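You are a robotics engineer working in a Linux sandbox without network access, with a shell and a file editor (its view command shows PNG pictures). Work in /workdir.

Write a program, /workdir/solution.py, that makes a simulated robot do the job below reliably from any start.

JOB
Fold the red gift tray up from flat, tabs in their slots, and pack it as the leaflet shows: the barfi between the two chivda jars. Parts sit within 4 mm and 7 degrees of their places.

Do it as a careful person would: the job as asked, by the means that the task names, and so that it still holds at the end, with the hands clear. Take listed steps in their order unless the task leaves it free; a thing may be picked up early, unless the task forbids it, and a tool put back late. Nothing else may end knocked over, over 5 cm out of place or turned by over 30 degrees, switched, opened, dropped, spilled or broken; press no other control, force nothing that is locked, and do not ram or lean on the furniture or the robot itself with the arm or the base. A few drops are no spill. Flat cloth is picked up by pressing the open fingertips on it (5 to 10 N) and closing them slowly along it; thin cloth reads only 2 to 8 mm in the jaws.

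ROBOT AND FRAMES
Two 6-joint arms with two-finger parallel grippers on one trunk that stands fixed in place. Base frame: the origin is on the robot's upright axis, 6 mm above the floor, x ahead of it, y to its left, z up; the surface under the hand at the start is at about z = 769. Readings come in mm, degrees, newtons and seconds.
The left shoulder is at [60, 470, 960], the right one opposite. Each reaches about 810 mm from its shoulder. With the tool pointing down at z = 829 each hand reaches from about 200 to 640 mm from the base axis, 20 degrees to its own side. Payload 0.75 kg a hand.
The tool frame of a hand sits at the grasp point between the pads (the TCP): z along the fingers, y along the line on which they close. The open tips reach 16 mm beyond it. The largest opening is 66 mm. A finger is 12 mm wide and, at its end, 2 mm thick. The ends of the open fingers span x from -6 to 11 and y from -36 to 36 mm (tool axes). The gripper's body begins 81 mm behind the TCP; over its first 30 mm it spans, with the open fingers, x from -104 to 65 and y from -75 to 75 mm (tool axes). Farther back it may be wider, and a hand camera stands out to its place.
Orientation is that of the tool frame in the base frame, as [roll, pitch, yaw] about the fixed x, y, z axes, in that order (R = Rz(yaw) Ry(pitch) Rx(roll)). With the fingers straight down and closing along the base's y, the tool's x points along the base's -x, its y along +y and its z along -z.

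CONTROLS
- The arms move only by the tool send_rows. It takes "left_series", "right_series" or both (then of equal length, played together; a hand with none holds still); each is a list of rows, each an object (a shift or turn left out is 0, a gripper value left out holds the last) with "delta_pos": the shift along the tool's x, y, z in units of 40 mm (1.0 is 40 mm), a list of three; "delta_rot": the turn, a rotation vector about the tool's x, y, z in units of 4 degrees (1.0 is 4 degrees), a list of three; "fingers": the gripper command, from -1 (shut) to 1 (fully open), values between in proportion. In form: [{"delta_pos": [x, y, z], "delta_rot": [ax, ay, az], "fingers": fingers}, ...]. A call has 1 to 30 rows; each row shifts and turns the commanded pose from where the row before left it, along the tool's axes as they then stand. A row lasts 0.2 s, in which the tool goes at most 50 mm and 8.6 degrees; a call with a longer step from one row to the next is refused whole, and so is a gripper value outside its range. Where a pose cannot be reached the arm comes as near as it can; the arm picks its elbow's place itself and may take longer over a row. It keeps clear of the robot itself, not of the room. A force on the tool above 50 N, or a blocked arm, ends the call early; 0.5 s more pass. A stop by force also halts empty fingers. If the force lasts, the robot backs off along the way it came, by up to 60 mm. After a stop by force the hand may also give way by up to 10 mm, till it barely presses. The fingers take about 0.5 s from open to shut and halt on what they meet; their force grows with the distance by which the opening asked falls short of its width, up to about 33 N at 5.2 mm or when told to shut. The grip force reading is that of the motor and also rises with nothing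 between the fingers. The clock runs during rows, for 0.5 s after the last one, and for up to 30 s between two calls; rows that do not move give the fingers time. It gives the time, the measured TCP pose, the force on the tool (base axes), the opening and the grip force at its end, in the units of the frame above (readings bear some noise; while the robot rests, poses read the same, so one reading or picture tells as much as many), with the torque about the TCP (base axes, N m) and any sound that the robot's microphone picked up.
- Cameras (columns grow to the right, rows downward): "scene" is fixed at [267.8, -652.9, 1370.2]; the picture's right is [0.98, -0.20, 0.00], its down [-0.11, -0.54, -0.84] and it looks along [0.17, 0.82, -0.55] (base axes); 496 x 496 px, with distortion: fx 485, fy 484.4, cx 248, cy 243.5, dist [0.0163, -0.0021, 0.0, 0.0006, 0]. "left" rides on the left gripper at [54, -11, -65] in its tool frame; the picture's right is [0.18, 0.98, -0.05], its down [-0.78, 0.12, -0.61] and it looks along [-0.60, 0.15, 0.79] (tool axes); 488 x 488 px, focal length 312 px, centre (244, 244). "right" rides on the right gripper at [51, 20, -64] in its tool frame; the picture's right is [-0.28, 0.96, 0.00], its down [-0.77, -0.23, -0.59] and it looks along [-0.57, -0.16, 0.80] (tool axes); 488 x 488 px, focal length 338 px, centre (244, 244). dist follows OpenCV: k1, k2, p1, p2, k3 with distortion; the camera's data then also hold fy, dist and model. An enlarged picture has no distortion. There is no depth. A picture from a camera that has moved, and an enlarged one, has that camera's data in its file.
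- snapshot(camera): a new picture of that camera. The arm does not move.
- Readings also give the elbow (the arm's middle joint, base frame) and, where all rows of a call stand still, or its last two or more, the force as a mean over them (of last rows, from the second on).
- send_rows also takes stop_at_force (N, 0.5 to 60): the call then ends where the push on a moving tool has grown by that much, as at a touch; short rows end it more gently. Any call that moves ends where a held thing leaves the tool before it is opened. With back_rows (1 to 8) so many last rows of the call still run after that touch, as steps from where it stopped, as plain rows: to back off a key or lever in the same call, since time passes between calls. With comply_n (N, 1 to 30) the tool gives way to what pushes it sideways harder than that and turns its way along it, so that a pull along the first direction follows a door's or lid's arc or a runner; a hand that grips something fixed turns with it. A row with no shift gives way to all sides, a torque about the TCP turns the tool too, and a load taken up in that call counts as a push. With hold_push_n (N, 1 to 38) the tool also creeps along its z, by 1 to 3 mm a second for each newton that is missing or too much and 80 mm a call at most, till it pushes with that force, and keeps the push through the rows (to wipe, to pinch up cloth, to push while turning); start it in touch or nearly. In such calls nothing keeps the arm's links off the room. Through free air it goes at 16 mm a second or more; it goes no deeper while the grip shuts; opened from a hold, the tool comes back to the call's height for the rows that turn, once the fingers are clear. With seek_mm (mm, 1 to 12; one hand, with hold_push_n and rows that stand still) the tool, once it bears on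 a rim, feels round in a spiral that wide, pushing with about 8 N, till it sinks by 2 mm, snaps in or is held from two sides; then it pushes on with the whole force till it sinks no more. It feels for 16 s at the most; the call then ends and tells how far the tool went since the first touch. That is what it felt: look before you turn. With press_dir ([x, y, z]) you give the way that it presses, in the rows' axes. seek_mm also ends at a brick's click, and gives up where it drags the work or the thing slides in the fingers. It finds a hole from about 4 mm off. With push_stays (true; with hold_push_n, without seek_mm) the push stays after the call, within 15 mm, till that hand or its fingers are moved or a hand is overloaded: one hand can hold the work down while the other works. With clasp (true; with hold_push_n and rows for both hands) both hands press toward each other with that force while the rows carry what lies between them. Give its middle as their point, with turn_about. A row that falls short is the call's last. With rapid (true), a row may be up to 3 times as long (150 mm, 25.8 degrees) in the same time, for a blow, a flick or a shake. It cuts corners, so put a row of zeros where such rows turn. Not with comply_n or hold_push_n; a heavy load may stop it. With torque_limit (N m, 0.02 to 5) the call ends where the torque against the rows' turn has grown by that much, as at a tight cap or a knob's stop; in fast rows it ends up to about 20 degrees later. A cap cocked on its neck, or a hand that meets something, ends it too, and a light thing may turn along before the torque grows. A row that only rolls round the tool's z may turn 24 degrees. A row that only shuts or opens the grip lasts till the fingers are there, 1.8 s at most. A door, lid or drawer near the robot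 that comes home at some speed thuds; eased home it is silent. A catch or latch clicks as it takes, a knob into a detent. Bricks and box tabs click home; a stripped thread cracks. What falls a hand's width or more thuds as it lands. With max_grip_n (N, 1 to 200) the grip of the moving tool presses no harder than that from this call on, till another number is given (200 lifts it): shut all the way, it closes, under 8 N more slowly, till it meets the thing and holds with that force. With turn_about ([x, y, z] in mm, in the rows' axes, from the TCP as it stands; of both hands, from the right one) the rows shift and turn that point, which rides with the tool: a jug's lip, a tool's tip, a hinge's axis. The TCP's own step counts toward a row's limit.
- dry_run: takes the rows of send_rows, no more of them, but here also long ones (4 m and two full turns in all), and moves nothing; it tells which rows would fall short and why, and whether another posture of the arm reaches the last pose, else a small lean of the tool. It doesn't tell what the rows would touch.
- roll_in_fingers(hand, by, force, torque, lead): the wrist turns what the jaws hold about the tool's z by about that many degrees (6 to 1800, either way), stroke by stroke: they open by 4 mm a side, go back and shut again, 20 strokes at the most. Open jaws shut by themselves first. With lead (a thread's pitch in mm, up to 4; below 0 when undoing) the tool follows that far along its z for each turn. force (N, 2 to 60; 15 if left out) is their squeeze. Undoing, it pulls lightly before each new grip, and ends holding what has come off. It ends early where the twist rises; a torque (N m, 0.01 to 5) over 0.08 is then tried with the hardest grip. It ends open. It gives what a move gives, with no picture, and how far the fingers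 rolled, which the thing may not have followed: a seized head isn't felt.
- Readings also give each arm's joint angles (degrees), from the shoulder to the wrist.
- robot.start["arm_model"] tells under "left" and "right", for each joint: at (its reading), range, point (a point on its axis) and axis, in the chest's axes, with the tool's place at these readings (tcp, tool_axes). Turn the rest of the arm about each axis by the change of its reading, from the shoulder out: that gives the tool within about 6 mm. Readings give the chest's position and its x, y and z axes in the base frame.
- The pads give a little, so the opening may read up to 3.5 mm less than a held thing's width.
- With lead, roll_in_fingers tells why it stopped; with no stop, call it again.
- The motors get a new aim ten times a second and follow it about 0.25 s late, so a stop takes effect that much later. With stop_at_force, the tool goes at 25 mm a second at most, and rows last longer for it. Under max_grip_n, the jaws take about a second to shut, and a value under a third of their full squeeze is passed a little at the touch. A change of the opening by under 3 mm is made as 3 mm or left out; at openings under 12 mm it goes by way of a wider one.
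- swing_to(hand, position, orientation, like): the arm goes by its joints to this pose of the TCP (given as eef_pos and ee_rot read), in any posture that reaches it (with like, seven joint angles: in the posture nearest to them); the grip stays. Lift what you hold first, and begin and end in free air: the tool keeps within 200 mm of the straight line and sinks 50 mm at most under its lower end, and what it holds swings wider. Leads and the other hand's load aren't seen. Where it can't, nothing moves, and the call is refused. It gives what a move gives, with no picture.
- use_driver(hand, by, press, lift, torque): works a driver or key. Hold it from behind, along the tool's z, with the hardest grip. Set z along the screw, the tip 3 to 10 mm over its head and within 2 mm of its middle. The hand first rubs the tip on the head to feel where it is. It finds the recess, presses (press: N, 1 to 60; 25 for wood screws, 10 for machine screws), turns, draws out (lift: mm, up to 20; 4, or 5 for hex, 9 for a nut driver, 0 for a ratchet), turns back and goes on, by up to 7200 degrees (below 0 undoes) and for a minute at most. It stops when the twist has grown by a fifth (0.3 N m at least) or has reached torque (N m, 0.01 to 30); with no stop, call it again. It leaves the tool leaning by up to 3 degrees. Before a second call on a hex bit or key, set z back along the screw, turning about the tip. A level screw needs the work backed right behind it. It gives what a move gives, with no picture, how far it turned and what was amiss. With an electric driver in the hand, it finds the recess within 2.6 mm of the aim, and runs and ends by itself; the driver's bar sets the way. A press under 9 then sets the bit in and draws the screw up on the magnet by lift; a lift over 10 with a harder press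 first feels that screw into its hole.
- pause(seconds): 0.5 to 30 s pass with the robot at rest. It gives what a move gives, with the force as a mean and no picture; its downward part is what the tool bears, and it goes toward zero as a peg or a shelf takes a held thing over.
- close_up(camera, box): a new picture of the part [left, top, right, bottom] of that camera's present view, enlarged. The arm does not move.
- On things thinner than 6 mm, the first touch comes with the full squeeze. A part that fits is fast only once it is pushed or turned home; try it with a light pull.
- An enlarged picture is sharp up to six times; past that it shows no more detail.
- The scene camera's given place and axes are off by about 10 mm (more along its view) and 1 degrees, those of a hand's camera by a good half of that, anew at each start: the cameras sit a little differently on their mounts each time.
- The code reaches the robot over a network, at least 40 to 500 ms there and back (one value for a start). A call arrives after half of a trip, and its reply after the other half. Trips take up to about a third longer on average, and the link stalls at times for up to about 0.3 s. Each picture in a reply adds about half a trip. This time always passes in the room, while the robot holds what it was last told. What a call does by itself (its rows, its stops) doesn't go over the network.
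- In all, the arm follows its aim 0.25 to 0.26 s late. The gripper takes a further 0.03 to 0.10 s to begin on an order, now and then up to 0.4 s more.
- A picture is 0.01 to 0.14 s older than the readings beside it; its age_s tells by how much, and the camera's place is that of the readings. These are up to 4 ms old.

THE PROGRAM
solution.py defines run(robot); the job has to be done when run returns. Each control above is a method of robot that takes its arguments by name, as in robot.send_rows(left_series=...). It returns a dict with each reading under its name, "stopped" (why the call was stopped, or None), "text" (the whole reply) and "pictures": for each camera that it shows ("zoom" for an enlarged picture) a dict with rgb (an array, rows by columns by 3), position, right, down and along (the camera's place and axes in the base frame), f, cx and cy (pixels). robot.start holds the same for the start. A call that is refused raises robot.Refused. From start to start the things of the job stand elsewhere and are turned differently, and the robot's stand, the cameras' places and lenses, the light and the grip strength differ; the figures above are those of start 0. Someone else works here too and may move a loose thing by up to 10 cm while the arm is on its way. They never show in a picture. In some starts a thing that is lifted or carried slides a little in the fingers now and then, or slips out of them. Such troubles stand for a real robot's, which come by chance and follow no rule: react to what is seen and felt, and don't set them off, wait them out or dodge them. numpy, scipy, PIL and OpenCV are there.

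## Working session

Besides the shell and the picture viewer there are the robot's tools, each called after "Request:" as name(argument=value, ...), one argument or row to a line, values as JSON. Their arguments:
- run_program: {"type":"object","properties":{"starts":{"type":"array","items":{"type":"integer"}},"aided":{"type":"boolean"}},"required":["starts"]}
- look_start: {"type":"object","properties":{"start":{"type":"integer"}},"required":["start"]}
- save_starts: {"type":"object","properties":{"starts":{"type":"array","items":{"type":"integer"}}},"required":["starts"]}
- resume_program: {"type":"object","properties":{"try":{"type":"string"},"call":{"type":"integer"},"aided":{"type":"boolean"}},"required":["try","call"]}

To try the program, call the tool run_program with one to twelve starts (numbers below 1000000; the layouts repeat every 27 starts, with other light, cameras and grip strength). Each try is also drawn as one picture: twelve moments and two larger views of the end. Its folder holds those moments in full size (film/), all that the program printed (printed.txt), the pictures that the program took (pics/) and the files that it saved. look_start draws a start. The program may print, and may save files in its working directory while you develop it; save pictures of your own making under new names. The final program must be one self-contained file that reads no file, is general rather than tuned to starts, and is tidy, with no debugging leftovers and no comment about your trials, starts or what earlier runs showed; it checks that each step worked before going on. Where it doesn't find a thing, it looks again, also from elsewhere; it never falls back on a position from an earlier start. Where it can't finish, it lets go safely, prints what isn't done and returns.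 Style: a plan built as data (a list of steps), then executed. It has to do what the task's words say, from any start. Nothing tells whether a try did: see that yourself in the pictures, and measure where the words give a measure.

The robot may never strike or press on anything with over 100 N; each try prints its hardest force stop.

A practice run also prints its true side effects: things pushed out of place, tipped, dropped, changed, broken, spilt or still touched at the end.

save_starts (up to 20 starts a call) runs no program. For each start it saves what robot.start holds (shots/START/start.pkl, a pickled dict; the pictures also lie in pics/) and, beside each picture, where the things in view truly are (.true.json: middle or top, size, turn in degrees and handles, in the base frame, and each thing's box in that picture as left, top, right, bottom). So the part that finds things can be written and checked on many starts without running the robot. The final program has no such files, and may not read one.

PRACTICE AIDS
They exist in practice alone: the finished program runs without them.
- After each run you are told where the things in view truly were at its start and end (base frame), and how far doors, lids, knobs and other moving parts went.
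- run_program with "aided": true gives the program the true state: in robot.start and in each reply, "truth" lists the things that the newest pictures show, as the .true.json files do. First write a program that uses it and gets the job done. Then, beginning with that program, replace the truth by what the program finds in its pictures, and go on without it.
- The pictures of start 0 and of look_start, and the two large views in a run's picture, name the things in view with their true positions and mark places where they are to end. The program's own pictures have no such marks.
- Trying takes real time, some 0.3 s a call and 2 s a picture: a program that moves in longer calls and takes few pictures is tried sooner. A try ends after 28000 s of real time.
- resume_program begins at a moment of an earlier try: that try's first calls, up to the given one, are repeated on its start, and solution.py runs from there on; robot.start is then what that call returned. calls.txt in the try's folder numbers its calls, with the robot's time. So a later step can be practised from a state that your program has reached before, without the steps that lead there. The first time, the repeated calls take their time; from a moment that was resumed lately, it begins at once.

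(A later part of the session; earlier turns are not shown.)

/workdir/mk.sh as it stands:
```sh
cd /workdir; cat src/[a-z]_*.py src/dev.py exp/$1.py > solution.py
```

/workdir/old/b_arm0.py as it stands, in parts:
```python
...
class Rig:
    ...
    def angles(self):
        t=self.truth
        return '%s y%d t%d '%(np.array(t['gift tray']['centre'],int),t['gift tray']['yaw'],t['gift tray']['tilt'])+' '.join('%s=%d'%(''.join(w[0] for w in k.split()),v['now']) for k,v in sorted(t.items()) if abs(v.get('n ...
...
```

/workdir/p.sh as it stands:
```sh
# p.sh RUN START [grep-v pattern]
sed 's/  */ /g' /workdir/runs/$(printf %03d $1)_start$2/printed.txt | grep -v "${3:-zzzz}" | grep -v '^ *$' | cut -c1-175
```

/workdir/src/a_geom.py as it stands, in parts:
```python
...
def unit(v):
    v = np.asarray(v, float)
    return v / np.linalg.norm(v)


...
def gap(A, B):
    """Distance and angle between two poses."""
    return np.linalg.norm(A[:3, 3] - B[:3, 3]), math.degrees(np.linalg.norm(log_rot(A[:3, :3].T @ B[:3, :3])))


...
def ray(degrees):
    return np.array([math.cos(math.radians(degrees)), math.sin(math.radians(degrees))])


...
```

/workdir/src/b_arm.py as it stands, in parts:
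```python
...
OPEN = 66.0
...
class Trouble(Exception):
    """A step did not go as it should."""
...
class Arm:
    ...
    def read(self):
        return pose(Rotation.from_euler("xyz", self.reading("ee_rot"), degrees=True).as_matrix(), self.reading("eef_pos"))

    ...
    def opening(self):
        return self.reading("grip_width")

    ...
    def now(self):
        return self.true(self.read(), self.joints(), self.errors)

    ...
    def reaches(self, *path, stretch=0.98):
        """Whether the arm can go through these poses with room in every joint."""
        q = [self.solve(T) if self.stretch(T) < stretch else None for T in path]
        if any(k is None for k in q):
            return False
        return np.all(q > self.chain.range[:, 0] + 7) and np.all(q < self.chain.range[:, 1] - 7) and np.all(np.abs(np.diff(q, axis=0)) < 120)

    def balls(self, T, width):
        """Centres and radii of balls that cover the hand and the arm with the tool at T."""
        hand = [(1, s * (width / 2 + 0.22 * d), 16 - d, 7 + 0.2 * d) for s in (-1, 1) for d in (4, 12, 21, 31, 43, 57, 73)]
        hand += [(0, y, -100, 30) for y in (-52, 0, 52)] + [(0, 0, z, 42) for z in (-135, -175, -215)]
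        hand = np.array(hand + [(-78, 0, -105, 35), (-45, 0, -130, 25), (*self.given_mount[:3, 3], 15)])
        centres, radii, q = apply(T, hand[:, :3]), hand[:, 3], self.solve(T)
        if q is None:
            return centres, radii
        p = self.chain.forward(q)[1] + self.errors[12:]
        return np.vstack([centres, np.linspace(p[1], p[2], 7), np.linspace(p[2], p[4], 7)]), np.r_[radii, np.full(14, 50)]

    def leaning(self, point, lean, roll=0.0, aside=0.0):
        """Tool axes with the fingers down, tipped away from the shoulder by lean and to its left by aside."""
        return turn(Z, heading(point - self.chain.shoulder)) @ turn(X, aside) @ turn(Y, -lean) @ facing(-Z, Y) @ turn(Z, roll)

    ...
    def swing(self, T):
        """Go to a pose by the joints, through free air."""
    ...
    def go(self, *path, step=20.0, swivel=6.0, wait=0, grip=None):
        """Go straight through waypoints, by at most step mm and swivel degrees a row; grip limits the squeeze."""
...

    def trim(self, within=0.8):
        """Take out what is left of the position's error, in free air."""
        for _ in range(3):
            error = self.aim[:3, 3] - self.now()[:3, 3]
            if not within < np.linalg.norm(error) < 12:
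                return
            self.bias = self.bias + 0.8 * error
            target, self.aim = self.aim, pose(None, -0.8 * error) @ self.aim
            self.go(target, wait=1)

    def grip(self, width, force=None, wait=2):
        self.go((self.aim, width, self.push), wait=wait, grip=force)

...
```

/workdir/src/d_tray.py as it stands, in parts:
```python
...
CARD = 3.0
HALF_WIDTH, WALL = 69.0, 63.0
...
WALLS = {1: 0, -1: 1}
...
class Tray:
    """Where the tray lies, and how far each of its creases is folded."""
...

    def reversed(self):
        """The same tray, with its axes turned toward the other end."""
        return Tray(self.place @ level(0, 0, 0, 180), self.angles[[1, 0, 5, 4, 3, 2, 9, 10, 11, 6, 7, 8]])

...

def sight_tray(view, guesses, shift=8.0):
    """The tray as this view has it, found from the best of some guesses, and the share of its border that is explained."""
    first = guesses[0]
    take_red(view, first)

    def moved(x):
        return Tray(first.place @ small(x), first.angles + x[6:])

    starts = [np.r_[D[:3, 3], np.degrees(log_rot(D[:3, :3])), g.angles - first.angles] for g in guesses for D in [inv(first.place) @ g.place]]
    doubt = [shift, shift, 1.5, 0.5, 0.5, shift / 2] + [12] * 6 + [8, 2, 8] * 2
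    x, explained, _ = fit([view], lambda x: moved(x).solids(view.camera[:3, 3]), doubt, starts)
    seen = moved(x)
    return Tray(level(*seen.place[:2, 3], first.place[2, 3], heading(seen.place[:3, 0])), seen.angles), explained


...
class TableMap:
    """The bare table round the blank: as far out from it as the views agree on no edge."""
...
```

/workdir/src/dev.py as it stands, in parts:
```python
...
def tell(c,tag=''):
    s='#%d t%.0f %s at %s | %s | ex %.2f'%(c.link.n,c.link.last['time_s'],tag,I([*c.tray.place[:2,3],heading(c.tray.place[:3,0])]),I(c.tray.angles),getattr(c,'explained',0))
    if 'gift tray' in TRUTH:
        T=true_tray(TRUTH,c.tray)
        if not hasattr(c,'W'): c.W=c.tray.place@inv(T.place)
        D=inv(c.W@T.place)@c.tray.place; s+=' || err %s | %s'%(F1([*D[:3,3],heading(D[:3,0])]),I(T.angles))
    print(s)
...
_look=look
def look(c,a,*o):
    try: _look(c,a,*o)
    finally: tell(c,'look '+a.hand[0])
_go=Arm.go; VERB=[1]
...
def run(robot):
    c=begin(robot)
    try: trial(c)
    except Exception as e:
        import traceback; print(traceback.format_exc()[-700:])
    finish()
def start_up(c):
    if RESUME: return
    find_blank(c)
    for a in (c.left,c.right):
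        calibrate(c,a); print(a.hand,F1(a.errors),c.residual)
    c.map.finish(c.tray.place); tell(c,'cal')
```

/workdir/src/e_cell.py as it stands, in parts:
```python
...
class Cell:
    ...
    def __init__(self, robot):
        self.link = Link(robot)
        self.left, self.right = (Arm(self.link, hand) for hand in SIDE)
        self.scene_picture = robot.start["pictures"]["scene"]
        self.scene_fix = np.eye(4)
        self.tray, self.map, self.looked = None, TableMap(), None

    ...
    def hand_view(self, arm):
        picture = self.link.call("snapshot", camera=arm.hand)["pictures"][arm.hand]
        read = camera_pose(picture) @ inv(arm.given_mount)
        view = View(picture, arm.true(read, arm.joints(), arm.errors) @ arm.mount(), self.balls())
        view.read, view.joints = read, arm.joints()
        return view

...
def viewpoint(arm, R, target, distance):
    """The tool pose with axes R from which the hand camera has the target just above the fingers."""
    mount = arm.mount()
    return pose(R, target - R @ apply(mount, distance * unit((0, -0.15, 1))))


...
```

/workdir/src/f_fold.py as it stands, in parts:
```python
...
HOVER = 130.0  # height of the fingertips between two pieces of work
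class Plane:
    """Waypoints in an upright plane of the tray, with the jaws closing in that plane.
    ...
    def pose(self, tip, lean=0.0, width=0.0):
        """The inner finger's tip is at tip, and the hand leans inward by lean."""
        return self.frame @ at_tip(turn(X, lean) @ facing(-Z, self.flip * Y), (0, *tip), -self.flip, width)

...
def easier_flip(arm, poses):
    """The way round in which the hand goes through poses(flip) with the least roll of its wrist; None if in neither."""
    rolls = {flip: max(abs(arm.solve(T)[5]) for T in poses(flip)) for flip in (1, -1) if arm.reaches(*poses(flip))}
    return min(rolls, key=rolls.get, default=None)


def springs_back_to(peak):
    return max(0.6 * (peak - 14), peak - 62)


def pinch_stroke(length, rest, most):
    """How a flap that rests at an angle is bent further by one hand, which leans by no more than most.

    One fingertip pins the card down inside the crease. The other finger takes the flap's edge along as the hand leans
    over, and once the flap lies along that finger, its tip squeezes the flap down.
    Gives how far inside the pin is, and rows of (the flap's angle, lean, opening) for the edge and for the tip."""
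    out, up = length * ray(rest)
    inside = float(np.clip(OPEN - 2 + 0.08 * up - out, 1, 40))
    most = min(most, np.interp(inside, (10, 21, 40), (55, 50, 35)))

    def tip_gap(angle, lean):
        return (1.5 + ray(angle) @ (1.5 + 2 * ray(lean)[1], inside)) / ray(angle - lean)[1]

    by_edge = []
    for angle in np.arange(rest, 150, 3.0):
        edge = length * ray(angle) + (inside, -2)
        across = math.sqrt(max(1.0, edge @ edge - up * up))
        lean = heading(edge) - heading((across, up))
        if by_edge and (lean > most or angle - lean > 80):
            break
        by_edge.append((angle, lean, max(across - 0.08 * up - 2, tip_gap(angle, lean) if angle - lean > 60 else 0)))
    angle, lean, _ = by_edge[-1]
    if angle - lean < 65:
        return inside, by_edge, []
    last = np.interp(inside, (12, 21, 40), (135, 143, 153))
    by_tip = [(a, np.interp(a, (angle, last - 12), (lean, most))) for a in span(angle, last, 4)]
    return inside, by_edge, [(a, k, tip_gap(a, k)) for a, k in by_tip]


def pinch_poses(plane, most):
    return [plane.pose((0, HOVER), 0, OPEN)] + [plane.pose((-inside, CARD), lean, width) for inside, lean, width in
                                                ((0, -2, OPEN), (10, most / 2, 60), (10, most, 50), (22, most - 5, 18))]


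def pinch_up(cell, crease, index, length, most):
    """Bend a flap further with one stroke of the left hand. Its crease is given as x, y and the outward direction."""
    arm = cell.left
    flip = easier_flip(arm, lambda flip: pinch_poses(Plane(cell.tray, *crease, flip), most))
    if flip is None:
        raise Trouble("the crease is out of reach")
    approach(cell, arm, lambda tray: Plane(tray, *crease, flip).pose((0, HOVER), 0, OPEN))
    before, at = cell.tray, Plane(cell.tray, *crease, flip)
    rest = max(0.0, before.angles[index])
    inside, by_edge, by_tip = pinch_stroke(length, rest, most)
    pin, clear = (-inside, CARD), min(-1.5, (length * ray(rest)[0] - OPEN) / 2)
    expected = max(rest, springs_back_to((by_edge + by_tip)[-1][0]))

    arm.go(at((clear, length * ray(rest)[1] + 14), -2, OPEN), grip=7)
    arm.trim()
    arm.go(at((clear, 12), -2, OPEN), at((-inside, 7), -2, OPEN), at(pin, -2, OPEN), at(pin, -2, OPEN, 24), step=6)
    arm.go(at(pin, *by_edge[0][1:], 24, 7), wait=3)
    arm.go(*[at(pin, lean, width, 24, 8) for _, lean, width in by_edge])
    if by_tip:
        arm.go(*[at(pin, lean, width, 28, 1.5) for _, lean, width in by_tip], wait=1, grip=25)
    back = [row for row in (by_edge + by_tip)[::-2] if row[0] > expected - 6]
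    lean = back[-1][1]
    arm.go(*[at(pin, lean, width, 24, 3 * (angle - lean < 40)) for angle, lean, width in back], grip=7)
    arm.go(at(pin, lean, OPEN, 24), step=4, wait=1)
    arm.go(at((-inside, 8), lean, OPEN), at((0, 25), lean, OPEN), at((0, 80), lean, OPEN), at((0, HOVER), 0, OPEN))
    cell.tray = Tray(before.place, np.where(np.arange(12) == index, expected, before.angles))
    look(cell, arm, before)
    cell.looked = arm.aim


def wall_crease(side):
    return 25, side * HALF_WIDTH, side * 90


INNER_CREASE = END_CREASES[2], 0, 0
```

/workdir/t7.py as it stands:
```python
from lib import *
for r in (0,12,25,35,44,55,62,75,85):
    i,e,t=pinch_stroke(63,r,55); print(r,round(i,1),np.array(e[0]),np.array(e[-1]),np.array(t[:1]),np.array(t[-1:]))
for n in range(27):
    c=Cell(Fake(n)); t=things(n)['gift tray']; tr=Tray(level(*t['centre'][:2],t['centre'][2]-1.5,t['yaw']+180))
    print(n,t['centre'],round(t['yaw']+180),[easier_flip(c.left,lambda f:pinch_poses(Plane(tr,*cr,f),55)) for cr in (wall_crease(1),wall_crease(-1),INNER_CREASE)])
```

Request:
resume_program(
  try="030_start3",
  call=62,
  aided=true,
)

```text
start 3: the program ran to its end; ended at 201 s after 48 calls; force stops 0; side effects: none; picture: runs/032_start3/film.png
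truly, at the start (base frame, mm): gift tray middle [374.0, 204.0, 729.0], turned -81.0 degrees; barfi pack middle [502.0, -153.0, 754.0], turned -178.0 degrees; chivda jar middle [320.0, -140.0, 764.0], turned 36.0 degrees; chivda jar middle [393.0, -166.0, 764.0], turned -110.0 degrees; gift tray right outer wall middle [397.0, 66.0, 729.0], turned to 0.0 degrees (shut 90.0, open 0.0); gift tray back wall middle [474.0, 220.0, 729.0], turned to 0.0 degrees (shut 90.0, open 0.0); gift tray front wall middle [275.0, 187.0, 729.0], turned to 0.0 degrees (shut 90.0, open 0.0); gift tray right back ear middle [494.0, 86.0, 729.0], turned to 0.0 degrees (shut 90.0, open 0.0); gift tray right wall top middle [403.0, 31.0, 729.0], turned to 0.0 degrees (shut 90.0, open 0.0); gift tray right front ear middle [299.0, 53.0, 729.0], turned to 0.0 degrees (shut 90.0, open 0.0); snack board middle [395.0, -151.0, 733.0], turned -95.0 degrees; gift tray right inner wall middle [408.0, -3.0, 729.0], turned to 0.0 degrees (shut 90.0, open 0.0); gift tray left outer wall middle [352.0, 342.0, 729.0], turned to 0.0 degrees (shut 90.0, open 0.0); gift tray left back ear middle [450.0, 354.0, 729.0], turned to 0.0 degrees (shut 90.0, open 0.0); gift tray left front ear middle [254.0, 322.0, 729.0], turned to 0.0 degrees (shut 90.0, open 0.0); gift tray left wall top middle [346.0, 376.0, 729.0], turned to 0.0 degrees (shut 90.0, open 0.0)
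truly, at the end (base frame, mm): gift tray middle [349.0, 215.0, 729.0], turned -74.0 degrees; barfi pack middle [502.0, -153.0, 754.0], turned -178.0 degrees; chivda jar middle [320.0, -140.0, 764.0], turned 36.0 degrees; chivda jar middle [393.0, -166.0, 764.0], turned -110.0 degrees; gift tray back wall middle [446.0, 243.0, 730.0], turned to 1.3 degrees (shut 90.0, open 0.0); gift tray left back ear middle [407.0, 374.0, 730.0], turned to 0.0 degrees (shut 90.0, open 0.0); gift tray right back ear middle [482.0, 112.0, 730.0], turned to 0.0 degrees (shut 90.0, open 0.0); gift tray leaflet middle [658.0, 283.0, 851.0], turned -95.0 degrees; gift tray left outer wall middle [310.0, 350.0, 729.0], turned to 0.0 degrees (shut 90.0, open 0.0); gift tray front wall middle [269.0, 193.0, 758.0], turned to 63.1 degrees (shut 90.0, open 0.0); gift tray left wall top middle [301.0, 384.0, 729.0], turned to -0.0 degrees (shut 90.0, open 0.0); gift tray right outer wall middle [387.0, 81.0, 729.0], turned to -0.0 degrees (shut 90.0, open 0.0); gift tray left front ear middle [232.0, 323.0, 756.0], turned to -0.0 degrees (shut 90.0, open 0.0); gift tray left inner wall middle [291.0, 417.0, 729.0], turned to 0.0 degrees (shut 90.0, open 0.0); gift tray right wall top middle [397.0, 47.0, 729.0], turned to 0.0 degrees (shut 90.0, open 0.0); gift tray right front ear middle [307.0, 62.0, 756.0], turned to 0.0 degrees (shut 90.0, open 0.0)
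truly, parts that move: gift tray right outer wall turns from 90 (shut) to 0 (open) degrees: 0 at the start, 0 to 0.2 on the way, -0 at the end; gift tray back wall turns from 90 (shut) to 0 (open) degrees: 0 at the start, 0 to 14.2 on the way, 1.3 at the end; gift tray front wall turns from 90 (shut) to 0 (open) degrees: 0 at the start, 0 to 63.7 on the way, 63.1 at the end; gift tray right back ear turns from 90 (shut) to 0 (open) degrees: 0 at the start, 0 to 0 on the way, 0 at the end; gift tray right wall top turns from 90 (shut) to 0 (open) degrees: 0 at the start, 0 to 0 on the way, 0 at the end; gift tray right front ear turns from 90 (shut) to 0 (open) degrees: 0 at the start, 0 to 0 on the way, 0 at the end; gift tray right inner wall turns from 90 (shut) to 0 (open) degrees: 0 at the start, 0 to 0 on the way, 0 at the end; gift tray left outer wall turns from 90 (shut) to 0 (open) degrees: 0 at the start, 0 to 0.1 on the way, 0 at the end
```

```bash
cd /workdir && sh p.sh 32 3 look
```

```text
TRY A
 #65 l trial tips 26.4 -67.4 2.6 / 26.5 -132.8 -0.3 err 1.4 2.7 -0.7 F 3 6 26 w 65.5 0.2
 #66 l trial tips 26.3 -67.9 2.9 / 26.5 -132.3 0.2 err 1.4 0.8 -0.3 F -5 -8 13 w 64.4 6.3
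 #67 l trial tips 26.4 -67.7 3.4 / 26.5 -130.8 14.2 err 1.4 1.0 0.4 F -5 -9 10 w 64.0 4.9
12.7
TRY B
 #73 l trial tips 26.5 -67.8 2.9 / 26.4 -132.8 -0.0 err 1.4 2.5 -0.4 F 1 0 28 w 65.1 0.1
 #74 l trial tips 26.4 -68.2 3.2 / 26.4 -132.1 0.5 err 1.4 0.7 -0.1 F -4 -5 16 w 64.0 6.8
 #75 l trial tips 26.4 -68.3 3.3 / 26.4 -131.0 14.0 err 1.3 0.6 0.3 F -5 -9 10 w 63.6 5.3
13.6
TRY C
 #81 l trial tips 26.7 -66.9 2.9 / 26.9 -132.3 -0.1 err 1.7 3.2 -0.5 F 2 2 25 w 65.5 0.1
 #82 l trial tips 26.7 -67.0 3.1 / 26.8 -132.1 0.4 err 1.7 1.3 -0.2 F -5 -7 14 w 65.1 7.9
 #83 l trial tips 26.9 -66.7 3.4 / 27.2 -130.5 14.1 err 2.0 1.6 0.4 F -4 -5 12 w 64.7 6.6
12.8
TRY A
 #89 l trial tips 26.3 -67.3 2.9 / 26.4 -132.3 -0.0 err 1.3 3.0 -0.4 F 1 1 24 w 65.1 0.1
 #90 l trial tips 26.3 -67.3 3.1 / 26.3 -132.0 0.5 err 1.3 1.2 -0.1 F -3 -3 15 w 64.7 7.5
 #91 l trial tips 26.4 -67.1 3.3 / 26.4 -130.6 14.3 err 1.4 1.4 0.5 F -5 -6 13 w 64.4 6.6
14.1
TRY B
 #97 l trial tips 25.6 -67.5 2.9 / 26.0 -133.4 0.0 err 0.8 2.4 -0.4 F -2 -2 28 w 65.9 0.0
 #98 l trial tips 25.7 -67.2 3.0 / 26.1 -131.5 0.3 err 0.9 1.5 -0.3 F -5 -6 16 w 64.4 7.4
 #99 l trial tips 25.8 -67.4 3.4 / 26.2 -130.5 14.3 err 1.0 1.3 0.5 F -6 -6 12 w 64.0 6.5
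14.1
TRY C
 #105 l trial tips 26.8 -66.6 2.9 / 27.0 -132.5 0.0 err 1.8 3.3 -0.4 F 1 1 27 w 65.9 0.0
 #106 l trial tips 26.8 -66.9 3.1 / 27.0 -131.9 0.4 err 1.9 1.5 -0.2 F -3 -5 18 w 65.1 7.5
 #107 l trial tips 26.9 -67.0 3.5 / 27.0 -130.8 14.4 err 1.8 1.4 0.6 F -3 -5 14 w 64.7 5.5
14.2
```

```bash
cd /workdir && python3 - <<'E'
s=open('src/b_arm.py').read()
a=s.index("    def trim("); b=s.index("    def grip(")
s=s[:a]+'''    def trim(self):
        """Allow from here on for the error that the hand now has, in free air."""
        self.bias = self.bias + np.clip(self.aim[:3, 3] - self.now()[:3, 3], -6, 6) * (0.8, 0.8, 0.4)

'''+s[b:]
open('src/b_arm.py','w').write(s)

s=open('src/d_tray.py').read()
s=s.replace("def sight_tray(view, guesses, shift=8.0):","def sight_tray(view, guesses, shift=8.0, bend=12.0):")
s=s.replace("doubt = [shift, shift, 1.5, 0.5, 0.5, shift / 2] + [12] * 6 + [8, 2, 8] * 2",
 "doubt = np.r_[shift, shift, 1, 0.3, 0.3, shift / 2, bend * np.array([1] * 6 + [0.6, 0.15, 0.6] * 2)]")
open('src/d_tray.py','w').write(s)

s=open('src/e_cell.py').read()
s=s[:s.index("def look(")]+'''def look(cell, arm, *others, **doubts):
    """Bring the tray up to date from where a hand is. It is expected as it is known, or else as one of the others."""
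    tray, explained = sight_tray(cell.hand_view(arm), (cell.tray,) + others, **doubts)
    cell.explained = explained
    if explained < 0.6:
        raise Trouble("the tray is not as expected")
    cell.tray = tray


def survey(cell, *others):
    """Look at the whole tray from above."""
    arm, target = cell.left, cell.tray.at(20, 0, 20)
    poses = (viewpoint(arm, arm.leaning(target, lean), target, 340) for lean in range(-20, 70, 5))
    arm.swing(arm.first_reached(poses))
    look(cell, arm, *others)


def approach(cell, arm, hover):
    """Bring a hand over the tray, and see from there that the tray has stayed."""
    before = cell.tray
    arm.swing(hover)
    look(cell, arm, shift=3, bend=0)
    if max(gap(before.place, cell.tray.place)) > 12:
        raise Trouble("the tray has been moved")
'''
s=s.replace("self.tray, self.map, self.looked = None, TableMap(), None","self.tray, self.map = None, TableMap()")
s=s.replace("unit((0, -0.15, 1))","unit((0, -0.2, 1))")
open('src/e_cell.py','w').write(s)

s=open('src/b_arm.py').read()
s=s.replace('''    def balls(self, T, width):''','''    def first_reached(self, poses):
        for T in poses:
            if self.reaches(T, stretch=0.96):
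                return T
        raise Trouble(f"the {self.hand} hand does not reach there")

    def balls(self, T, width):''')
open('src/b_arm.py','w').write(s)

s=open('src/f_fold.py').read()
s=s.replace("np.clip(OPEN - 2 + 0.08 * up - out, 1, 40)","np.clip(OPEN - 2.5 + 0.08 * up - out, 3, 55)")
s=s.replace("np.interp(inside, (10, 21, 40), (55, 50, 35))","np.interp(inside, (10, 21, 40, 55), (55, 50, 35, 28))")
s=s.replace("np.interp(inside, (12, 21, 40), (135, 143, 153))","np.interp(inside, (12, 21, 40, 55), (135, 143, 153, 156))")
a=s.index("def pinch_up("); b=s.index("def wall_crease")
s=s[:a]+'''def pinch_up(cell, crease, index, length, most):
    """Bend a flap further with one stroke of the left hand. Its crease is given as x, y and the outward direction."""
    arm = cell.left
    flip = easier_flip(arm, lambda flip: pinch_poses(Plane(cell.tray, *crease, flip), most))
    if flip is None:
        raise Trouble("the crease is out of reach")
    approach(cell, arm, Plane(cell.tray, *crease, flip).pose((0, HOVER), 0, OPEN))
    before, at = cell.tray, Plane(cell.tray, *crease, flip)
    rest = max(0.0, before.angles[index])
    out, up = length * ray(rest)
    inside, by_edge, by_tip = pinch_stroke(length, rest, most)
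    expected = max(rest, springs_back_to((by_edge + by_tip)[-1][0]))
    landing = max(-inside, out + 2.5 - OPEN - 0.08 * up)
    clear, width = max(landing, (out - OPEN) / 2), by_edge[0][2]

    arm.go(at((clear, up + 14), -3, OPEN), grip=7)
    arm.trim()
    pin = landing, CARD
    arm.go(at((clear, 12), -3, OPEN), at((landing, 7), -3, OPEN), at(pin, -3, OPEN), at(pin, -3, OPEN, 26), step=6)
    arm.go(at(pin, -3, width, 26, 8), wait=3)
    if rest < 8 and length - 5 < arm.opening() < length + 1:
        # The pin is on the crease itself: rock onto the outer finger and step further in.
        held, stepped = arm.opening(), landing + arm.opening() - OPEN
        arm.go(at((landing, 7), -6, held, 16), at((stepped, 7), -6, OPEN, 16), swivel=1, wait=2)
        pin = stepped, CARD
        arm.go(at(pin, -3, OPEN, 26), at(pin, -3, width, 26, 8), swivel=1, wait=3)
    arm.go(at(pin, -1.5, width, 28, 8), swivel=0.5)
    arm.go(*[at(pin, lean, width, 26, 8) for _, lean, width in by_edge])
    if by_tip:
        arm.go(*[at(pin, lean, width, 28, 1.5) for _, lean, width in by_tip], wait=1, grip=25)
    back = [row for row in (by_edge + by_tip)[::-2] if row[0] > expected - 6]
    lean = back[-1][1]
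    arm.go(*[at(pin, lean, width, 24, 3 * (angle - lean < 40)) for angle, lean, width in back], at(pin, lean, OPEN, 24), wait=1, grip=7)
    arm.go(at((pin[0], 8), lean, OPEN), at((0, 25), lean, OPEN), at((0, 80), lean, OPEN), at((0, HOVER), 0, OPEN))
    cell.tray = before.bent({index: expected})
    survey(cell, before)


'''+s[b:]
open('src/f_fold.py','w').write(s)
s=open('src/d_tray.py').read()
s=s.replace('''    def reversed(self):''','''    def bent(self, changes):
        return Tray(self.place, [changes.get(i, angle) for i, angle in enumerate(self.angles)])

    def reversed(self):''')
open('src/d_tray.py','w').write(s)
s=open('src/dev.py').read()
s=s.replace('''def look(c,a,*o):
    try: _look(c,a,*o)
    finally: tell(c,'look '+a.hand[0])''','''def look(c,a,*o,**k):
    try: _look(c,a,*o,**k)
    finally: tell(c,('glance ' if k else 'look ')+a.hand[0])''')
open('src/dev.py','w').write(s)
E
cat > exp/e2.py <<'E'
def trial(c):
    start_up(c)
    for side,goal in ((1,55),(-1,83),(1,83)):
        for k in range(6):
            if c.tray.angles[WALLS[side]]>goal: break
            print('PASS',side); pinch_up(c,wall_crease(side),WALLS[side],WALL,55)
    pinch_up(c,INNER_CREASE,8,61,55)
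E
sh mk.sh e2; python3 t7.py | head -9
```

```text
0 3.0 [ 0.   -1.74 64.03] [57.   53.72 61.06] [] []
12 3.0 [12.   -1.78 61.2 ] [69.   53.63 57.87] [] []
25 8.5 [25.   -1.76 60.71] [88.   54.54 51.75] [] []
35 14.8 [35.   -1.74 60.43] [104.    52.77  41.91] [] []
44 21.7 [44.   -1.73 60.21] [125.    48.36  21.97] [[128.67  48.99  16.82]] [[143.36  49.46  12.04]]
55 31.5 [55.   -1.71 59.99] [94.   15.21 35.98] [[97.89 17.64 32.88]] [[148.52  41.72  16.22]]
62 38.4 [62.   -1.71 59.87] [86.    6.49 42.92] [[89.89  8.63 40.34]] [[152.14  36.28  18.96]]
75 52.1 [75.   -1.7  59.73] [78.   -1.09 57.15] [[81.87  0.71 53.9 ]] [[155.41  29.37  25.86]]
85 55.0 [85.   -1.93 56.5 ] [85.   -1.93 56.5 ] [[88.94  0.07 56.53]] [[156.    28.    27.46]]
```

Request:
run_program(
  starts=[0,7,3],
  aided=true,
)

```text
start 0: the program ran to its end; ended at 66 s after 41 calls; force stops 0; side effects: gift is still touched; picture: runs/033_start0/film.png
truly, at the start (base frame, mm): gift tray middle [483.0, 211.0, 771.0], turned -60.0 degrees; barfi pack middle [573.0, -141.0, 796.0], turned 17.0 degrees; chivda jar middle [385.0, -188.0, 805.0], turned 149.0 degrees; chivda jar middle [486.0, -158.0, 805.0], turned -61.0 degrees; gift tray front wall middle [396.0, 161.0, 771.0], turned to 0.0 degrees (shut 90.0, open 0.0); gift tray right front ear middle [465.0, 44.0, 771.0], turned to 0.0 degrees (shut 90.0, open 0.0); gift tray left front ear middle [329.0, 280.0, 771.0], turned to 0.0 degrees (shut 90.0, open 0.0); gift tray right outer wall middle [553.0, 90.0, 771.0], turned to 0.0 degrees (shut 90.0, open 0.0); gift tray left outer wall middle [413.0, 332.0, 771.0], turned to 0.0 degrees (shut 90.0, open 0.0); gift tray right wall top middle [570.0, 59.0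, 771.0], turned to 0.0 degrees (shut 90.0, open 0.0); gift tray left wall top middle [396.0, 363.0, 771.0], turned to 0.0 degrees (shut 90.0, open 0.0); gift tray right inner wall middle [587.0, 29.0, 771.0], turned to 0.0 degrees (shut 90.0, open 0.0); gift tray back wall middle [570.0, 261.0, 771.0], turned to 0.0 degrees (shut 90.0, open 0.0); gift tray left inner wall middle [379.0, 392.0, 771.0], turned to 0.0 degrees (shut 90.0, open 0.0); snack board middle [477.0, -167.0, 774.0], turned -65.0 degrees; gift tray right back ear middle [637.0, 142.0, 771.0], turned to 0.0 degrees (shut 90.0, open 0.0)
truly, at the end (base frame, mm): gift tray middle [482.0, 210.0, 771.0], turned -61.0 degrees; barfi pack middle [573.0, -141.0, 796.0], turned 17.0 degrees; chivda jar middle [385.0, -188.0, 805.0], turned 149.0 degrees; chivda jar middle [486.0, -158.0, 805.0], turned -61.0 degrees; gift tray front wall middle [396.0, 161.0, 780.0], turned to 17.0 degrees (shut 90.0, open 0.0); gift tray left front ear middle [330.0, 280.0, 779.0], turned to 0.0 degrees (shut 90.0, open 0.0); gift tray left outer wall middle [413.0, 332.0, 771.0], turned to 0.0 degrees (shut 90.0, open 0.0); gift tray right front ear middle [464.0, 43.0, 779.0], turned to 0.0 degrees (shut 90.0, open 0.0); gift tray left wall top middle [396.0, 362.0, 771.0], turned to -0.0 degrees (shut 90.0, open 0.0); gift tray back wall middle [570.0, 259.0, 771.0], turned to 0.0 degrees (shut 90.0, open 0.0); gift tray right outer wall middle [551.0, 88.0, 771.0], turned to 0.0 degrees (shut 90.0, open 0.0); gift tray left inner wall middle [379.0, 392.0, 771.0], turned to -0.0 degrees (shut 90.0, open 0.0); gift tray left back ear middle [502.0, 377.0, 771.0], turned to 0.0 degrees (shut 90.0, open 0.0); gift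 tray right wall top middle [568.0, 57.0, 771.0], turned to -0.0 degrees (shut 90.0, open 0.0); gift tray right back ear middle [635.0, 140.0, 771.0], turned to 0.0 degrees (shut 90.0, open 0.0); gift tray right inner wall middle [585.0, 27.0, 771.0], turned to -0.0 degrees (shut 90.0, open 0.0)
truly, parts that move: gift tray front wall turns from 90 (shut) to 0 (open) degrees: 0 at the start, 0 to 17 on the way, 17 at the end; gift tray right front ear turns from 90 (shut) to 0 (open) degrees: 0 at the start, 0 to 0 on the way, 0 at the end; gift tray left front ear turns from 90 (shut) to 0 (open) degrees: 0 at the start, 0 to 0 on the way, 0 at the end; gift tray right outer wall turns from 90 (shut) to 0 (open) degrees: 0 at the start, 0 to 0 on the way, 0 at the end; gift tray left outer wall turns from 90 (shut) to 0 (open) degrees: 0 at the start, 0 to 0 on the way, 0 at the end; gift tray right wall top turns from 90 (shut) to 0 (open) degrees: 0 at the start, 0 to 0 on the way, -0 at the end; gift tray left wall top turns from 90 (shut) to 0 (open) degrees: 0 at the start, 0 to 0 on the way, -0 at the end; gift tray right inner wall turns from 90 (shut) to 0 (open) degrees: 0 at the start, 0 to 0 on the way, -0 at the end

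start 7: the program ran to its end; ended at 137 s after 68 calls; force stops 0; side effects: none; picture: runs/033_start7/film.png
truly, at the start (base frame, mm): gift tray middle [423.0, 322.0, 777.0], turned -89.0 degrees; barfi pack middle [606.0, -58.0, 802.0], turned 19.0 degrees; chivda jar middle [440.0, 0.0, 811.0], turned 123.0 degrees; chivda jar middle [505.0, -27.0, 811.0], turned 100.0 degrees; gift tray right front ear middle [327.0, 184.0, 777.0], turned to 0.0 degrees (shut 90.0, open 0.0); gift tray right outer wall middle [426.0, 182.0, 777.0], turned to 0.0 degrees (shut 90.0, open 0.0); gift tray right wall top middle [427.0, 147.0, 777.0], turned to 0.0 degrees (shut 90.0, open 0.0); gift tray front wall middle [322.0, 320.0, 777.0], turned to 0.0 degrees (shut 90.0, open 0.0); gift tray right inner wall middle [428.0, 113.0, 777.0], turned to 0.0 degrees (shut 90.0, open 0.0); gift tray right back ear middle [525.0, 188.0, 777.0], turned to 0.0 degrees (shut 90.0, open 0.0); gift tray back wall middle [524.0, 324.0, 777.0], turned to 0.0 degrees (shut 90.0, open 0.0); gift tray left front ear middle [321.0, 456.0, 777.0], turned to 0.0 degrees (shut 90.0, open 0.0); gift tray left outer wall middle [420.0, 462.0, 777.0], turned to 0.0 degrees (shut 90.0, open 0.0); snack board middle [518.0, -19.0, 781.0], turned -98.0 degrees; gift tray left wall top middle [419.0, 497.0, 777.0], turned to 0.0 degrees (shut 90.0, open 0.0); gift tray left back ear middle [519.0, 460.0, 777.0], turned to 0.0 degrees (shut 90.0, open 0.0)
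truly, at the end (base frame, mm): gift tray middle [438.0, 321.0, 777.0], turned -89.0 degrees; barfi pack middle [606.0, -58.0, 802.0], turned 19.0 degrees; chivda jar middle [440.0, 0.0, 811.0], turned 123.0 degrees; chivda jar middle [505.0, -27.0, 811.0], turned 100.0 degrees; gift tray front wall middle [362.0, 320.0, 808.0], turned to 77.6 degrees (shut 90.0, open 0.0); gift tray left front ear middle [359.0, 456.0, 806.0], turned to -3.9 degrees (shut 90.0, open 0.0); gift tray right front ear middle [363.0, 184.0, 806.0], turned to -3.9 degrees (shut 90.0, open 0.0); gift tray back wall middle [539.0, 322.0, 777.0], turned to 0.0 degrees (shut 90.0, open 0.0); gift tray left outer wall middle [436.0, 461.0, 777.0], turned to 0.1 degrees (shut 90.0, open 0.0); gift tray right outer wall middle [440.0, 181.0, 777.0], turned to 0.2 degrees (shut 90.0, open 0.0); gift tray left wall top middle [436.0, 496.0, 777.0], turned to -0.0 degrees (shut 90.0, open 0.0); gift tray right wall top middle [441.0, 146.0, 777.0], turned to -0.0 degrees (shut 90.0, open 0.0); gift tray left back ear middle [536.0, 458.0, 777.0], turned to 0.2 degrees (shut 90.0, open 0.0); gift tray right back ear middle [539.0, 186.0, 777.0], turned to 0.1 degrees (shut 90.0, open 0.0); gift tray left inner wall middle [435.0, 530.0, 777.0], turned to -0.0 degrees (shut 90.0, open 0.0); gift tray right inner wall middle [441.0, 112.0, 778.0], turned to -0.0 degrees (shut 90.0, open 0.0)
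truly, parts that move: gift tray right front ear turns from 90 (shut) to 0 (open) degrees: 0 at the start, -16.8 to 0 on the way, -3.9 at the end; gift tray right outer wall turns from 90 (shut) to 0 (open) degrees: 0 at the start, 0 to 0.2 on the way, 0.2 at the end; gift tray right wall top turns from 90 (shut) to 0 (open) degrees: 0 at the start, 0 to 0 on the way, -0 at the end; gift tray front wall turns from 90 (shut) to 0 (open) degrees: 0 at the start, 0 to 142.5 on the way, 77.6 at the end; gift tray right inner wall turns from 90 (shut) to 0 (open) degrees: 0 at the start, 0 to 0 on the way, -0 at the end; gift tray right back ear turns from 90 (shut) to 0 (open) degrees: 0 at the start, 0 to 0.1 on the way, 0.1 at the end; gift tray back wall turns from 90 (shut) to 0 (open) degrees: 0 at the start, 0 to 0 on the way, 0 at the end; gift tray left front ear turns from 90 (shut) to 0 (open) degrees: 0 at the start, -16.8 to 0 on the way, -3.9 at the end

start 3: the program ran to its end; ended at 161 s after 88 calls; force stops 0; side effects: gift is still touched; gift back is still touched; picture: runs/033_start3/film.png
truly, at the start (base frame, mm): gift tray middle [374.0, 204.0, 729.0], turned -81.0 degrees; barfi pack middle [502.0, -153.0, 754.0], turned -178.0 degrees; chivda jar middle [320.0, -140.0, 764.0], turned 36.0 degrees; chivda jar middle [393.0, -166.0, 764.0], turned -110.0 degrees; gift tray right outer wall middle [397.0, 66.0, 729.0], turned to 0.0 degrees (shut 90.0, open 0.0); gift tray back wall middle [474.0, 220.0, 729.0], turned to 0.0 degrees (shut 90.0, open 0.0); gift tray front wall middle [275.0, 187.0, 729.0], turned to 0.0 degrees (shut 90.0, open 0.0); gift tray right back ear middle [494.0, 86.0, 729.0], turned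 to 0.0 degrees (shut 90.0, open 0.0); gift tray right wall top middle [403.0, 31.0, 729.0], turned to 0.0 degrees (shut 90.0, open 0.0); gift tray right front ear middle [299.0, 53.0, 729.0], turned to 0.0 degrees (shut 90.0, open 0.0); snack board middle [395.0, -151.0, 733.0], turned -95.0 degrees; gift tray right inner wall middle [408.0, -3.0, 729.0], turned to 0.0 degrees (shut 90.0, open 0.0); gift tray left outer wall middle [352.0, 342.0, 729.0], turned to 0.0 degrees (shut 90.0, open 0.0); gift tray left back ear middle [450.0, 354.0, 729.0], turned to 0.0 degrees (shut 90.0, open 0.0); gift tray left front ear middle [254.0, 322.0, 729.0], turned to 0.0 degrees (shut 90.0, open 0.0); gift tray left wall top middle [346.0, 376.0, 729.0], turned to 0.0 degrees (shut 90.0, open 0.0)
truly, at the end (base frame, mm): gift tray middle [358.0, 205.0, 729.0], turned -78.0 degrees; barfi pack middle [502.0, -153.0, 754.0], turned -178.0 degrees; chivda jar middle [393.0, -166.0, 764.0], turned -110.0 degrees; gift tray back wall middle [456.0, 226.0, 733.0], turned to 6.8 degrees (shut 90.0, open 0.0); gift tray left back ear middle [425.0, 359.0, 733.0], turned to 0.0 degrees (shut 90.0, open 0.0); gift tray left outer wall middle [328.0, 341.0, 729.0], turned to 0.0 degrees (shut 90.0, open 0.0); gift tray right back ear middle [483.0, 93.0, 733.0], turned to 0.1 degrees (shut 90.0, open 0.0); gift tray front wall middle [283.0, 188.0, 760.0], turned to 76.4 degrees (shut 90.0, open 0.0); gift tray left wall top middle [320.0, 375.0, 729.0], turned to -0.0 degrees (shut 90.0, open 0.0); gift tray right outer wall middle [387.0, 68.0, 729.0], turned to 0.1 degrees (shut 90.0, open 0.0); gift tray left front ear middle [251.0, 321.0, 758.0], turned to -5.7 degrees (shut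 90.0, open 0.0); gift tray left inner wall middle [313.0, 409.0, 729.0], turned to -0.0 degrees (shut 90.0, open 0.0); gift tray right wall top middle [395.0, 34.0, 729.0], turned to 0.0 degrees (shut 90.0, open 0.0); gift tray leaflet middle [658.0, 283.0, 851.0], turned -95.0 degrees; gift tray right front ear middle [309.0, 55.0, 758.0], turned to -5.7 degrees (shut 90.0, open 0.0); gift tray right inner wall middle [402.0, 0.0, 730.0], turned to 0.0 degrees (shut 90.0, open 0.0)
truly, parts that move: gift tray right outer wall turns from 90 (shut) to 0 (open) degrees: 0 at the start, 0 to 0.1 on the way, 0.1 at the end; gift tray back wall turns from 90 (shut) to 0 (open) degrees: 0 at the start, 0 to 6.8 on the way, 6.8 at the end; gift tray front wall turns from 90 (shut) to 0 (open) degrees: 0 at the start, 0 to 144.3 on the way, 76.4 at the end; gift tray right back ear turns from 90 (shut) to 0 (open) degrees: 0 at the start, 0 to 0.1 on the way, 0.1 at the end; gift tray right wall top turns from 90 (shut) to 0 (open) degrees: 0 at the start, 0 to 0 on the way, 0 at the end; gift tray right front ear turns from 90 (shut) to 0 (open) degrees: 0 at the start, -20 to 0 on the way, -5.7 at the end; gift tray right inner wall turns from 90 (shut) to 0 (open) degrees: 0 at the start, 0 to 0 on the way, 0 at the end; gift tray left outer wall turns from 90 (shut) to 0 (open) degrees: 0 at the start, 0 to 0.2 on the way, 0 at the end
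```

```bash
cd /workdir; for s in 0 7 3; do sh p.sh 33 $s 'tips\|glance\|PASS\|^left\|^right'; done
```

```text
#32 t49 cal at 476 209 120 | 0 0 0 0 0 0 0 0 0 0 0 0 | ex 0.00 || err 0.0 0.0 0.0 0.0 | 0 0 0 0 0 0 0 0 0 0 0 0
 STOPPED stopped in row 20 (left hand): the held thing left the tool; the commanded pose is now the measured one
^^^^^^^^^^^^^^^^^^^^^^^^^^^^^^^^^^^^^^^^^^^^
 File "solution.py", line 948, in _shown
 try: return _go(a,*p,**k)
 ~~~^^^^^^^^^^
 File "solution.py", line 315, in go
 self._check(self.link.call("send_rows", **{self.hand + "_series": rows[i:i + 30]}, **({"max_grip_n": grip} if grip else {})))
 ~~~~~~~~~~~^^^^^^^^^^^^^^^^^^^^^^^^^^^^^^^^^^^^^^^^^^^^^^^^^^^^^^^^^^^^^^^^^^^^^^^^^^^^^^^^^^^^^^^^^^^^^^^^^^^^^^^^^^^^^^^^^^
 File "solution.py", line 323, in _check
 raise Trouble(f"the {self.hand} hand was stopped: {why}")
<run_path>.Trouble: the left hand was stopped: stopped in row 20 (left hand): the held thing left the tool; the commanded pose is now the measured one
#32 t56 cal at 428 334 92 | 0 0 0 0 0 0 0 0 0 0 0 0 | ex 0.00 || err 0.0 0.0 0.0 -0.0 | 0 0 0 0 0 0 0 0 0 0 0 0
#45 t83 look l at 433 333 92 | 24 -1 0 0 1 0 0 0 1 0 0 0 | ex 0.99 || err 0.2 -1.0 0.0 -0.4 | 25 0 0 0 0 0 0 0 0 0 0 0
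#56 t107 look l at 438 333 92 | 43 -1 0 0 0 0 -1 0 2 0 0 0 | ex 0.99 || err -0.2 -0.9 0.0 -0.6 | 43 0 0 0 0 0 0 0 0 0 0 0
#68 t137 look l at 444 334 92 | 78 -1 -4 0 -4 0 -2 0 2 3 0 0 | ex 0.96 || err 0.8 -0.9 0.0 -0.5 | 78 0 -4 0 -4 0 0 0 0 0 0 0
Traceback (most recent call last):
 File "solution.py", line 966, in run
 try: trial(c)
 ~~~~~^^^
 File "solution.py", line 981, in trial
 File "solution.py", line 861, in pinch_up
 raise Trouble("the crease is out of reach")
<run_path>.Trouble: the crease is out of reach
#30 t45 cal at 368 205 100 | 0 0 0 0 0 0 0 0 0 0 0 0 | ex 0.00 || err -0.0 0.0 0.0 -0.0 | 0 0 0 0 0 0 0 0 0 0 0 0
#43 t69 look l at 368 206 100 | 24 0 0 0 1 1 -1 0 1 0 0 0 | ex 0.99 || err 0.9 0.5 0.0 -0.0 | 24 0 0 0 0 0 0 0 0 0 0 0
#54 t92 look l at 369 206 100 | 43 0 -1 0 0 0 -1 0 1 0 0 0 | ex 0.99 || err 0.4 1.0 0.0 -0.3 | 43 0 0 0 0 0 0 0 0 0 0 0
#66 t120 look l at 371 205 100 | 78 0 -6 1 0 0 0 0 2 0 0 0 | ex 0.99 || err -0.6 0.3 0.0 -0.4 | 77 0 -6 0 -6 0 0 0 0 0 0 0
#79 t144 look l at 358 207 100 | 77 1 -6 0 -6 0 0 0 1 0 0 0 | ex 0.99 || err 0.0 0.3 0.0 -0.2 | 77 0 -6 0 -6 0 0 0 0 0 0 0
 STOPPED stopped in row 15 (left hand): the held thing left the tool; the commanded pose is now the measured one
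^^^^^^^^^^^^^^^^^^^^^^^^^^^^^^^^^^^^^^^^^^^^
 File "solution.py", line 948, in _shown
 try: return _go(a,*p,**k)
 ~~~^^^^^^^^^^
 File "solution.py", line 315, in go
 self._check(self.link.call("send_rows", **{self.hand + "_series": rows[i:i + 30]}, **({"max_grip_n": grip} if grip else {})))
 ~~~~~~~~~~~^^^^^^^^^^^^^^^^^^^^^^^^^^^^^^^^^^^^^^^^^^^^^^^^^^^^^^^^^^^^^^^^^^^^^^^^^^^^^^^^^^^^^^^^^^^^^^^^^^^^^^^^^^^^^^^^^^
 File "solution.py", line 323, in _check
 raise Trouble(f"the {self.hand} hand was stopped: {why}")
<run_path>.Trouble: the left hand was stopped: stopped in row 15 (left hand): the held thing left the tool; the commanded pose is now the measured one
```

```bash
cd /workdir && sed -i 's/import traceback; print(traceback.format_exc()\[-700:\])/import traceback; print("FAIL",repr(e),[(f.name,f.lineno) for f in traceback.extract_tb(e.__traceback__)][1:])/' src/dev.py; sh p.sh 33 0 | sed -n 5,13p; sh p.sh 33 3 | grep -A26 '^#66'; sed -n 36,41p runs/033_start0/calls.txt
```

```text
#34 t50 glance l at 476 209 120 | 0 0 0 0 0 0 0 0 0 0 0 0 | ex 0.92 || err 0.2 -0.0 0.0 0.0 | 0 0 0 0 0 0 0 0 0 0 0 0
 #35 l pinch_up tips 26.5 133.6 10.1 / 27.1 67.7 13.1 err 1.8 -0.9 -0.7 F -1 -1 3 w 66.0 0.0
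 #36 l pinch_up tips 26.6 135.1 0.8 / 27.3 69.5 3.9 err 1.8 0.7 1.0 F 3 0 27 w 65.6 0.0
 #37 l pinch_up tips 26.9 134.6 0.6 / 27.5 72.3 3.4 err 2.1 2.8 0.6 F 10 4 28 w 62.4 6.3
 #38 l pinch_up tips 26.8 134.5 1.0 / 27.6 68.8 7.1 err 2.1 3.7 0.5 F 3 2 11 w 66.0 0.1
 #39 l pinch_up tips 26.7 134.1 0.5 / 26.2 72.1 3.3 err 1.3 6.1 0.5 F 15 6 29 w 62.1 6.2
 #40 l pinch_up tips 26.7 134.0 1.2 / 26.2 72.1 3.0 err 1.2 6.3 -0.1 F 12 7 28 w 61.9 5.1
 STOPPED stopped in row 20 (left hand): the held thing left the tool; the commanded pose is now the measured one
 #41 l pinch_up tips 26.6 103.6 46.2 / 25.5 70.3 4.7 err 0.0 0.0 0.0 F 2 0 1 w 53.2 0.1
#66 t120 look l at 371 205 100 | 78 0 -6 1 0 0 0 0 2 0 0 0 | ex 0.99 || err -0.6 0.3 0.0 -0.4 | 77 0 -6 0 -6 0 0 0 0 0 0 0
PASS -1
#68 t122 glance l at 372 206 100 | 78 0 -6 1 0 0 0 0 2 0 0 0 | ex 0.98 || err -0.2 -0.0 0.0 -0.5 | 77 0 -6 0 -6 0 0 0 0 0 0 0
 #69 l pinch_up tips 24.5 -68.8 13.9 / 24.1 -134.6 10.4 err -0.7 -0.2 -0.2 F 5 8 4 w 65.9 0.1
 #70 l pinch_up tips 24.7 -70.5 3.2 / 24.3 -135.1 0.0 err -0.5 -1.2 0.3 F 1 4 25 w 64.7 0.1
 #71 l pinch_up tips 24.8 -73.2 3.0 / 24.4 -132.5 0.5 err -0.3 -2.2 0.4 F -2 -4 18 w 59.3 7.9
 #72 l pinch_up tips 25.3 -65.4 6.4 / 24.9 -131.1 0.4 err 0.2 -3.4 -0.1 F -7 -11 3 w 65.9 0.1
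 #73 l pinch_up tips 26.8 -66.7 2.9 / 27.5 -124.8 0.2 err 2.2 -1.9 0.3 F -5 -9 11 w 58.1 4.6
 #74 l pinch_up tips 26.7 -66.7 3.0 / 27.5 -124.8 1.5 err 2.3 -2.0 0.1 F -5 -10 14 w 58.1 4.6
 #75 l pinch_up tips 27.7 -62.6 3.7 / 29.3 -94.8 45.3 err 3.3 0.8 -2.8 F -6 -8 21 w 52.6 0.0
 #76 l pinch_up tips 27.4 -61.3 3.3 / 28.0 -122.9 23.0 err 2.6 0.8 -0.2 F 5 4 22 w 64.7 0.1
 #77 l pinch_up tips 25.8 -69.0 129.3 / 25.8 -134.5 129.5 err 0.9 0.3 -0.6 F 6 8 1 w 65.5 0.0
#79 t144 look l at 358 207 100 | 77 1 -6 0 -6 0 0 0 1 0 0 0 | ex 0.99 || err 0.0 0.3 0.0 -0.2 | 77 0 -6 0 -6 0 0 0 0 0 0 0
PASS -1
#81 t147 glance l at 359 207 100 | 77 1 -6 0 -6 0 0 0 1 0 0 0 | ex 0.98 || err 0.3 -0.1 0.0 -0.2 | 77 0 -6 0 -6 0 0 0 0 0 0 0
 #82 l pinch_up tips 24.5 -69.0 14.7 / 24.2 -134.4 11.5 err -0.6 -0.2 0.1 F 5 8 4 w 65.5 0.2
 #83 l pinch_up tips 24.8 -70.3 3.2 / 24.6 -134.9 -0.1 err -0.3 -1.2 0.2 F 0 3 24 w 64.7 0.0
 #84 l pinch_up tips 25.0 -73.4 2.9 / 24.8 -133.1 0.2 err 0.0 -2.7 0.3 F -6 -8 19 w 59.7 9.2
 #85 l pinch_up tips 25.7 -65.8 6.3 / 25.3 -131.4 0.3 err 0.6 -3.4 -0.2 F -8 -11 2 w 65.9 0.1
 #86 l pinch_up tips 26.2 -67.3 3.0 / 27.0 -128.0 0.3 err 1.8 -3.5 0.3 F -4 -8 10 w 60.8 7.2
 #87 l pinch_up tips 26.3 -67.0 2.8 / 27.1 -127.8 1.2 err 2.0 -3.4 -0.1 F -6 -10 13 w 60.8 6.6
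 STOPPED stopped in row 15 (left hand): the held thing left the tool; the commanded pose is now the measured one
 #88 l pinch_up tips 28.5 -62.8 3.8 / 31.0 -107.6 33.5 err 0.0 0.0 0.0 F 2 1 2 w 53.8 0.0
^^^^^^^^^^^^^^^^^^^^^^^^^^^^^^^^^^^^^^^^^^^^
 File "solution.py", line 948, in _shown
 try: return _go(a,*p,**k)
 ~~~^^^^^^^^^^
36 53.9 s send_rows
37 55.3 s send_rows
38 57.3 s send_rows
39 59.5 s send_rows
40 60.7 s send_rows
41 65.8 s send_rows
```

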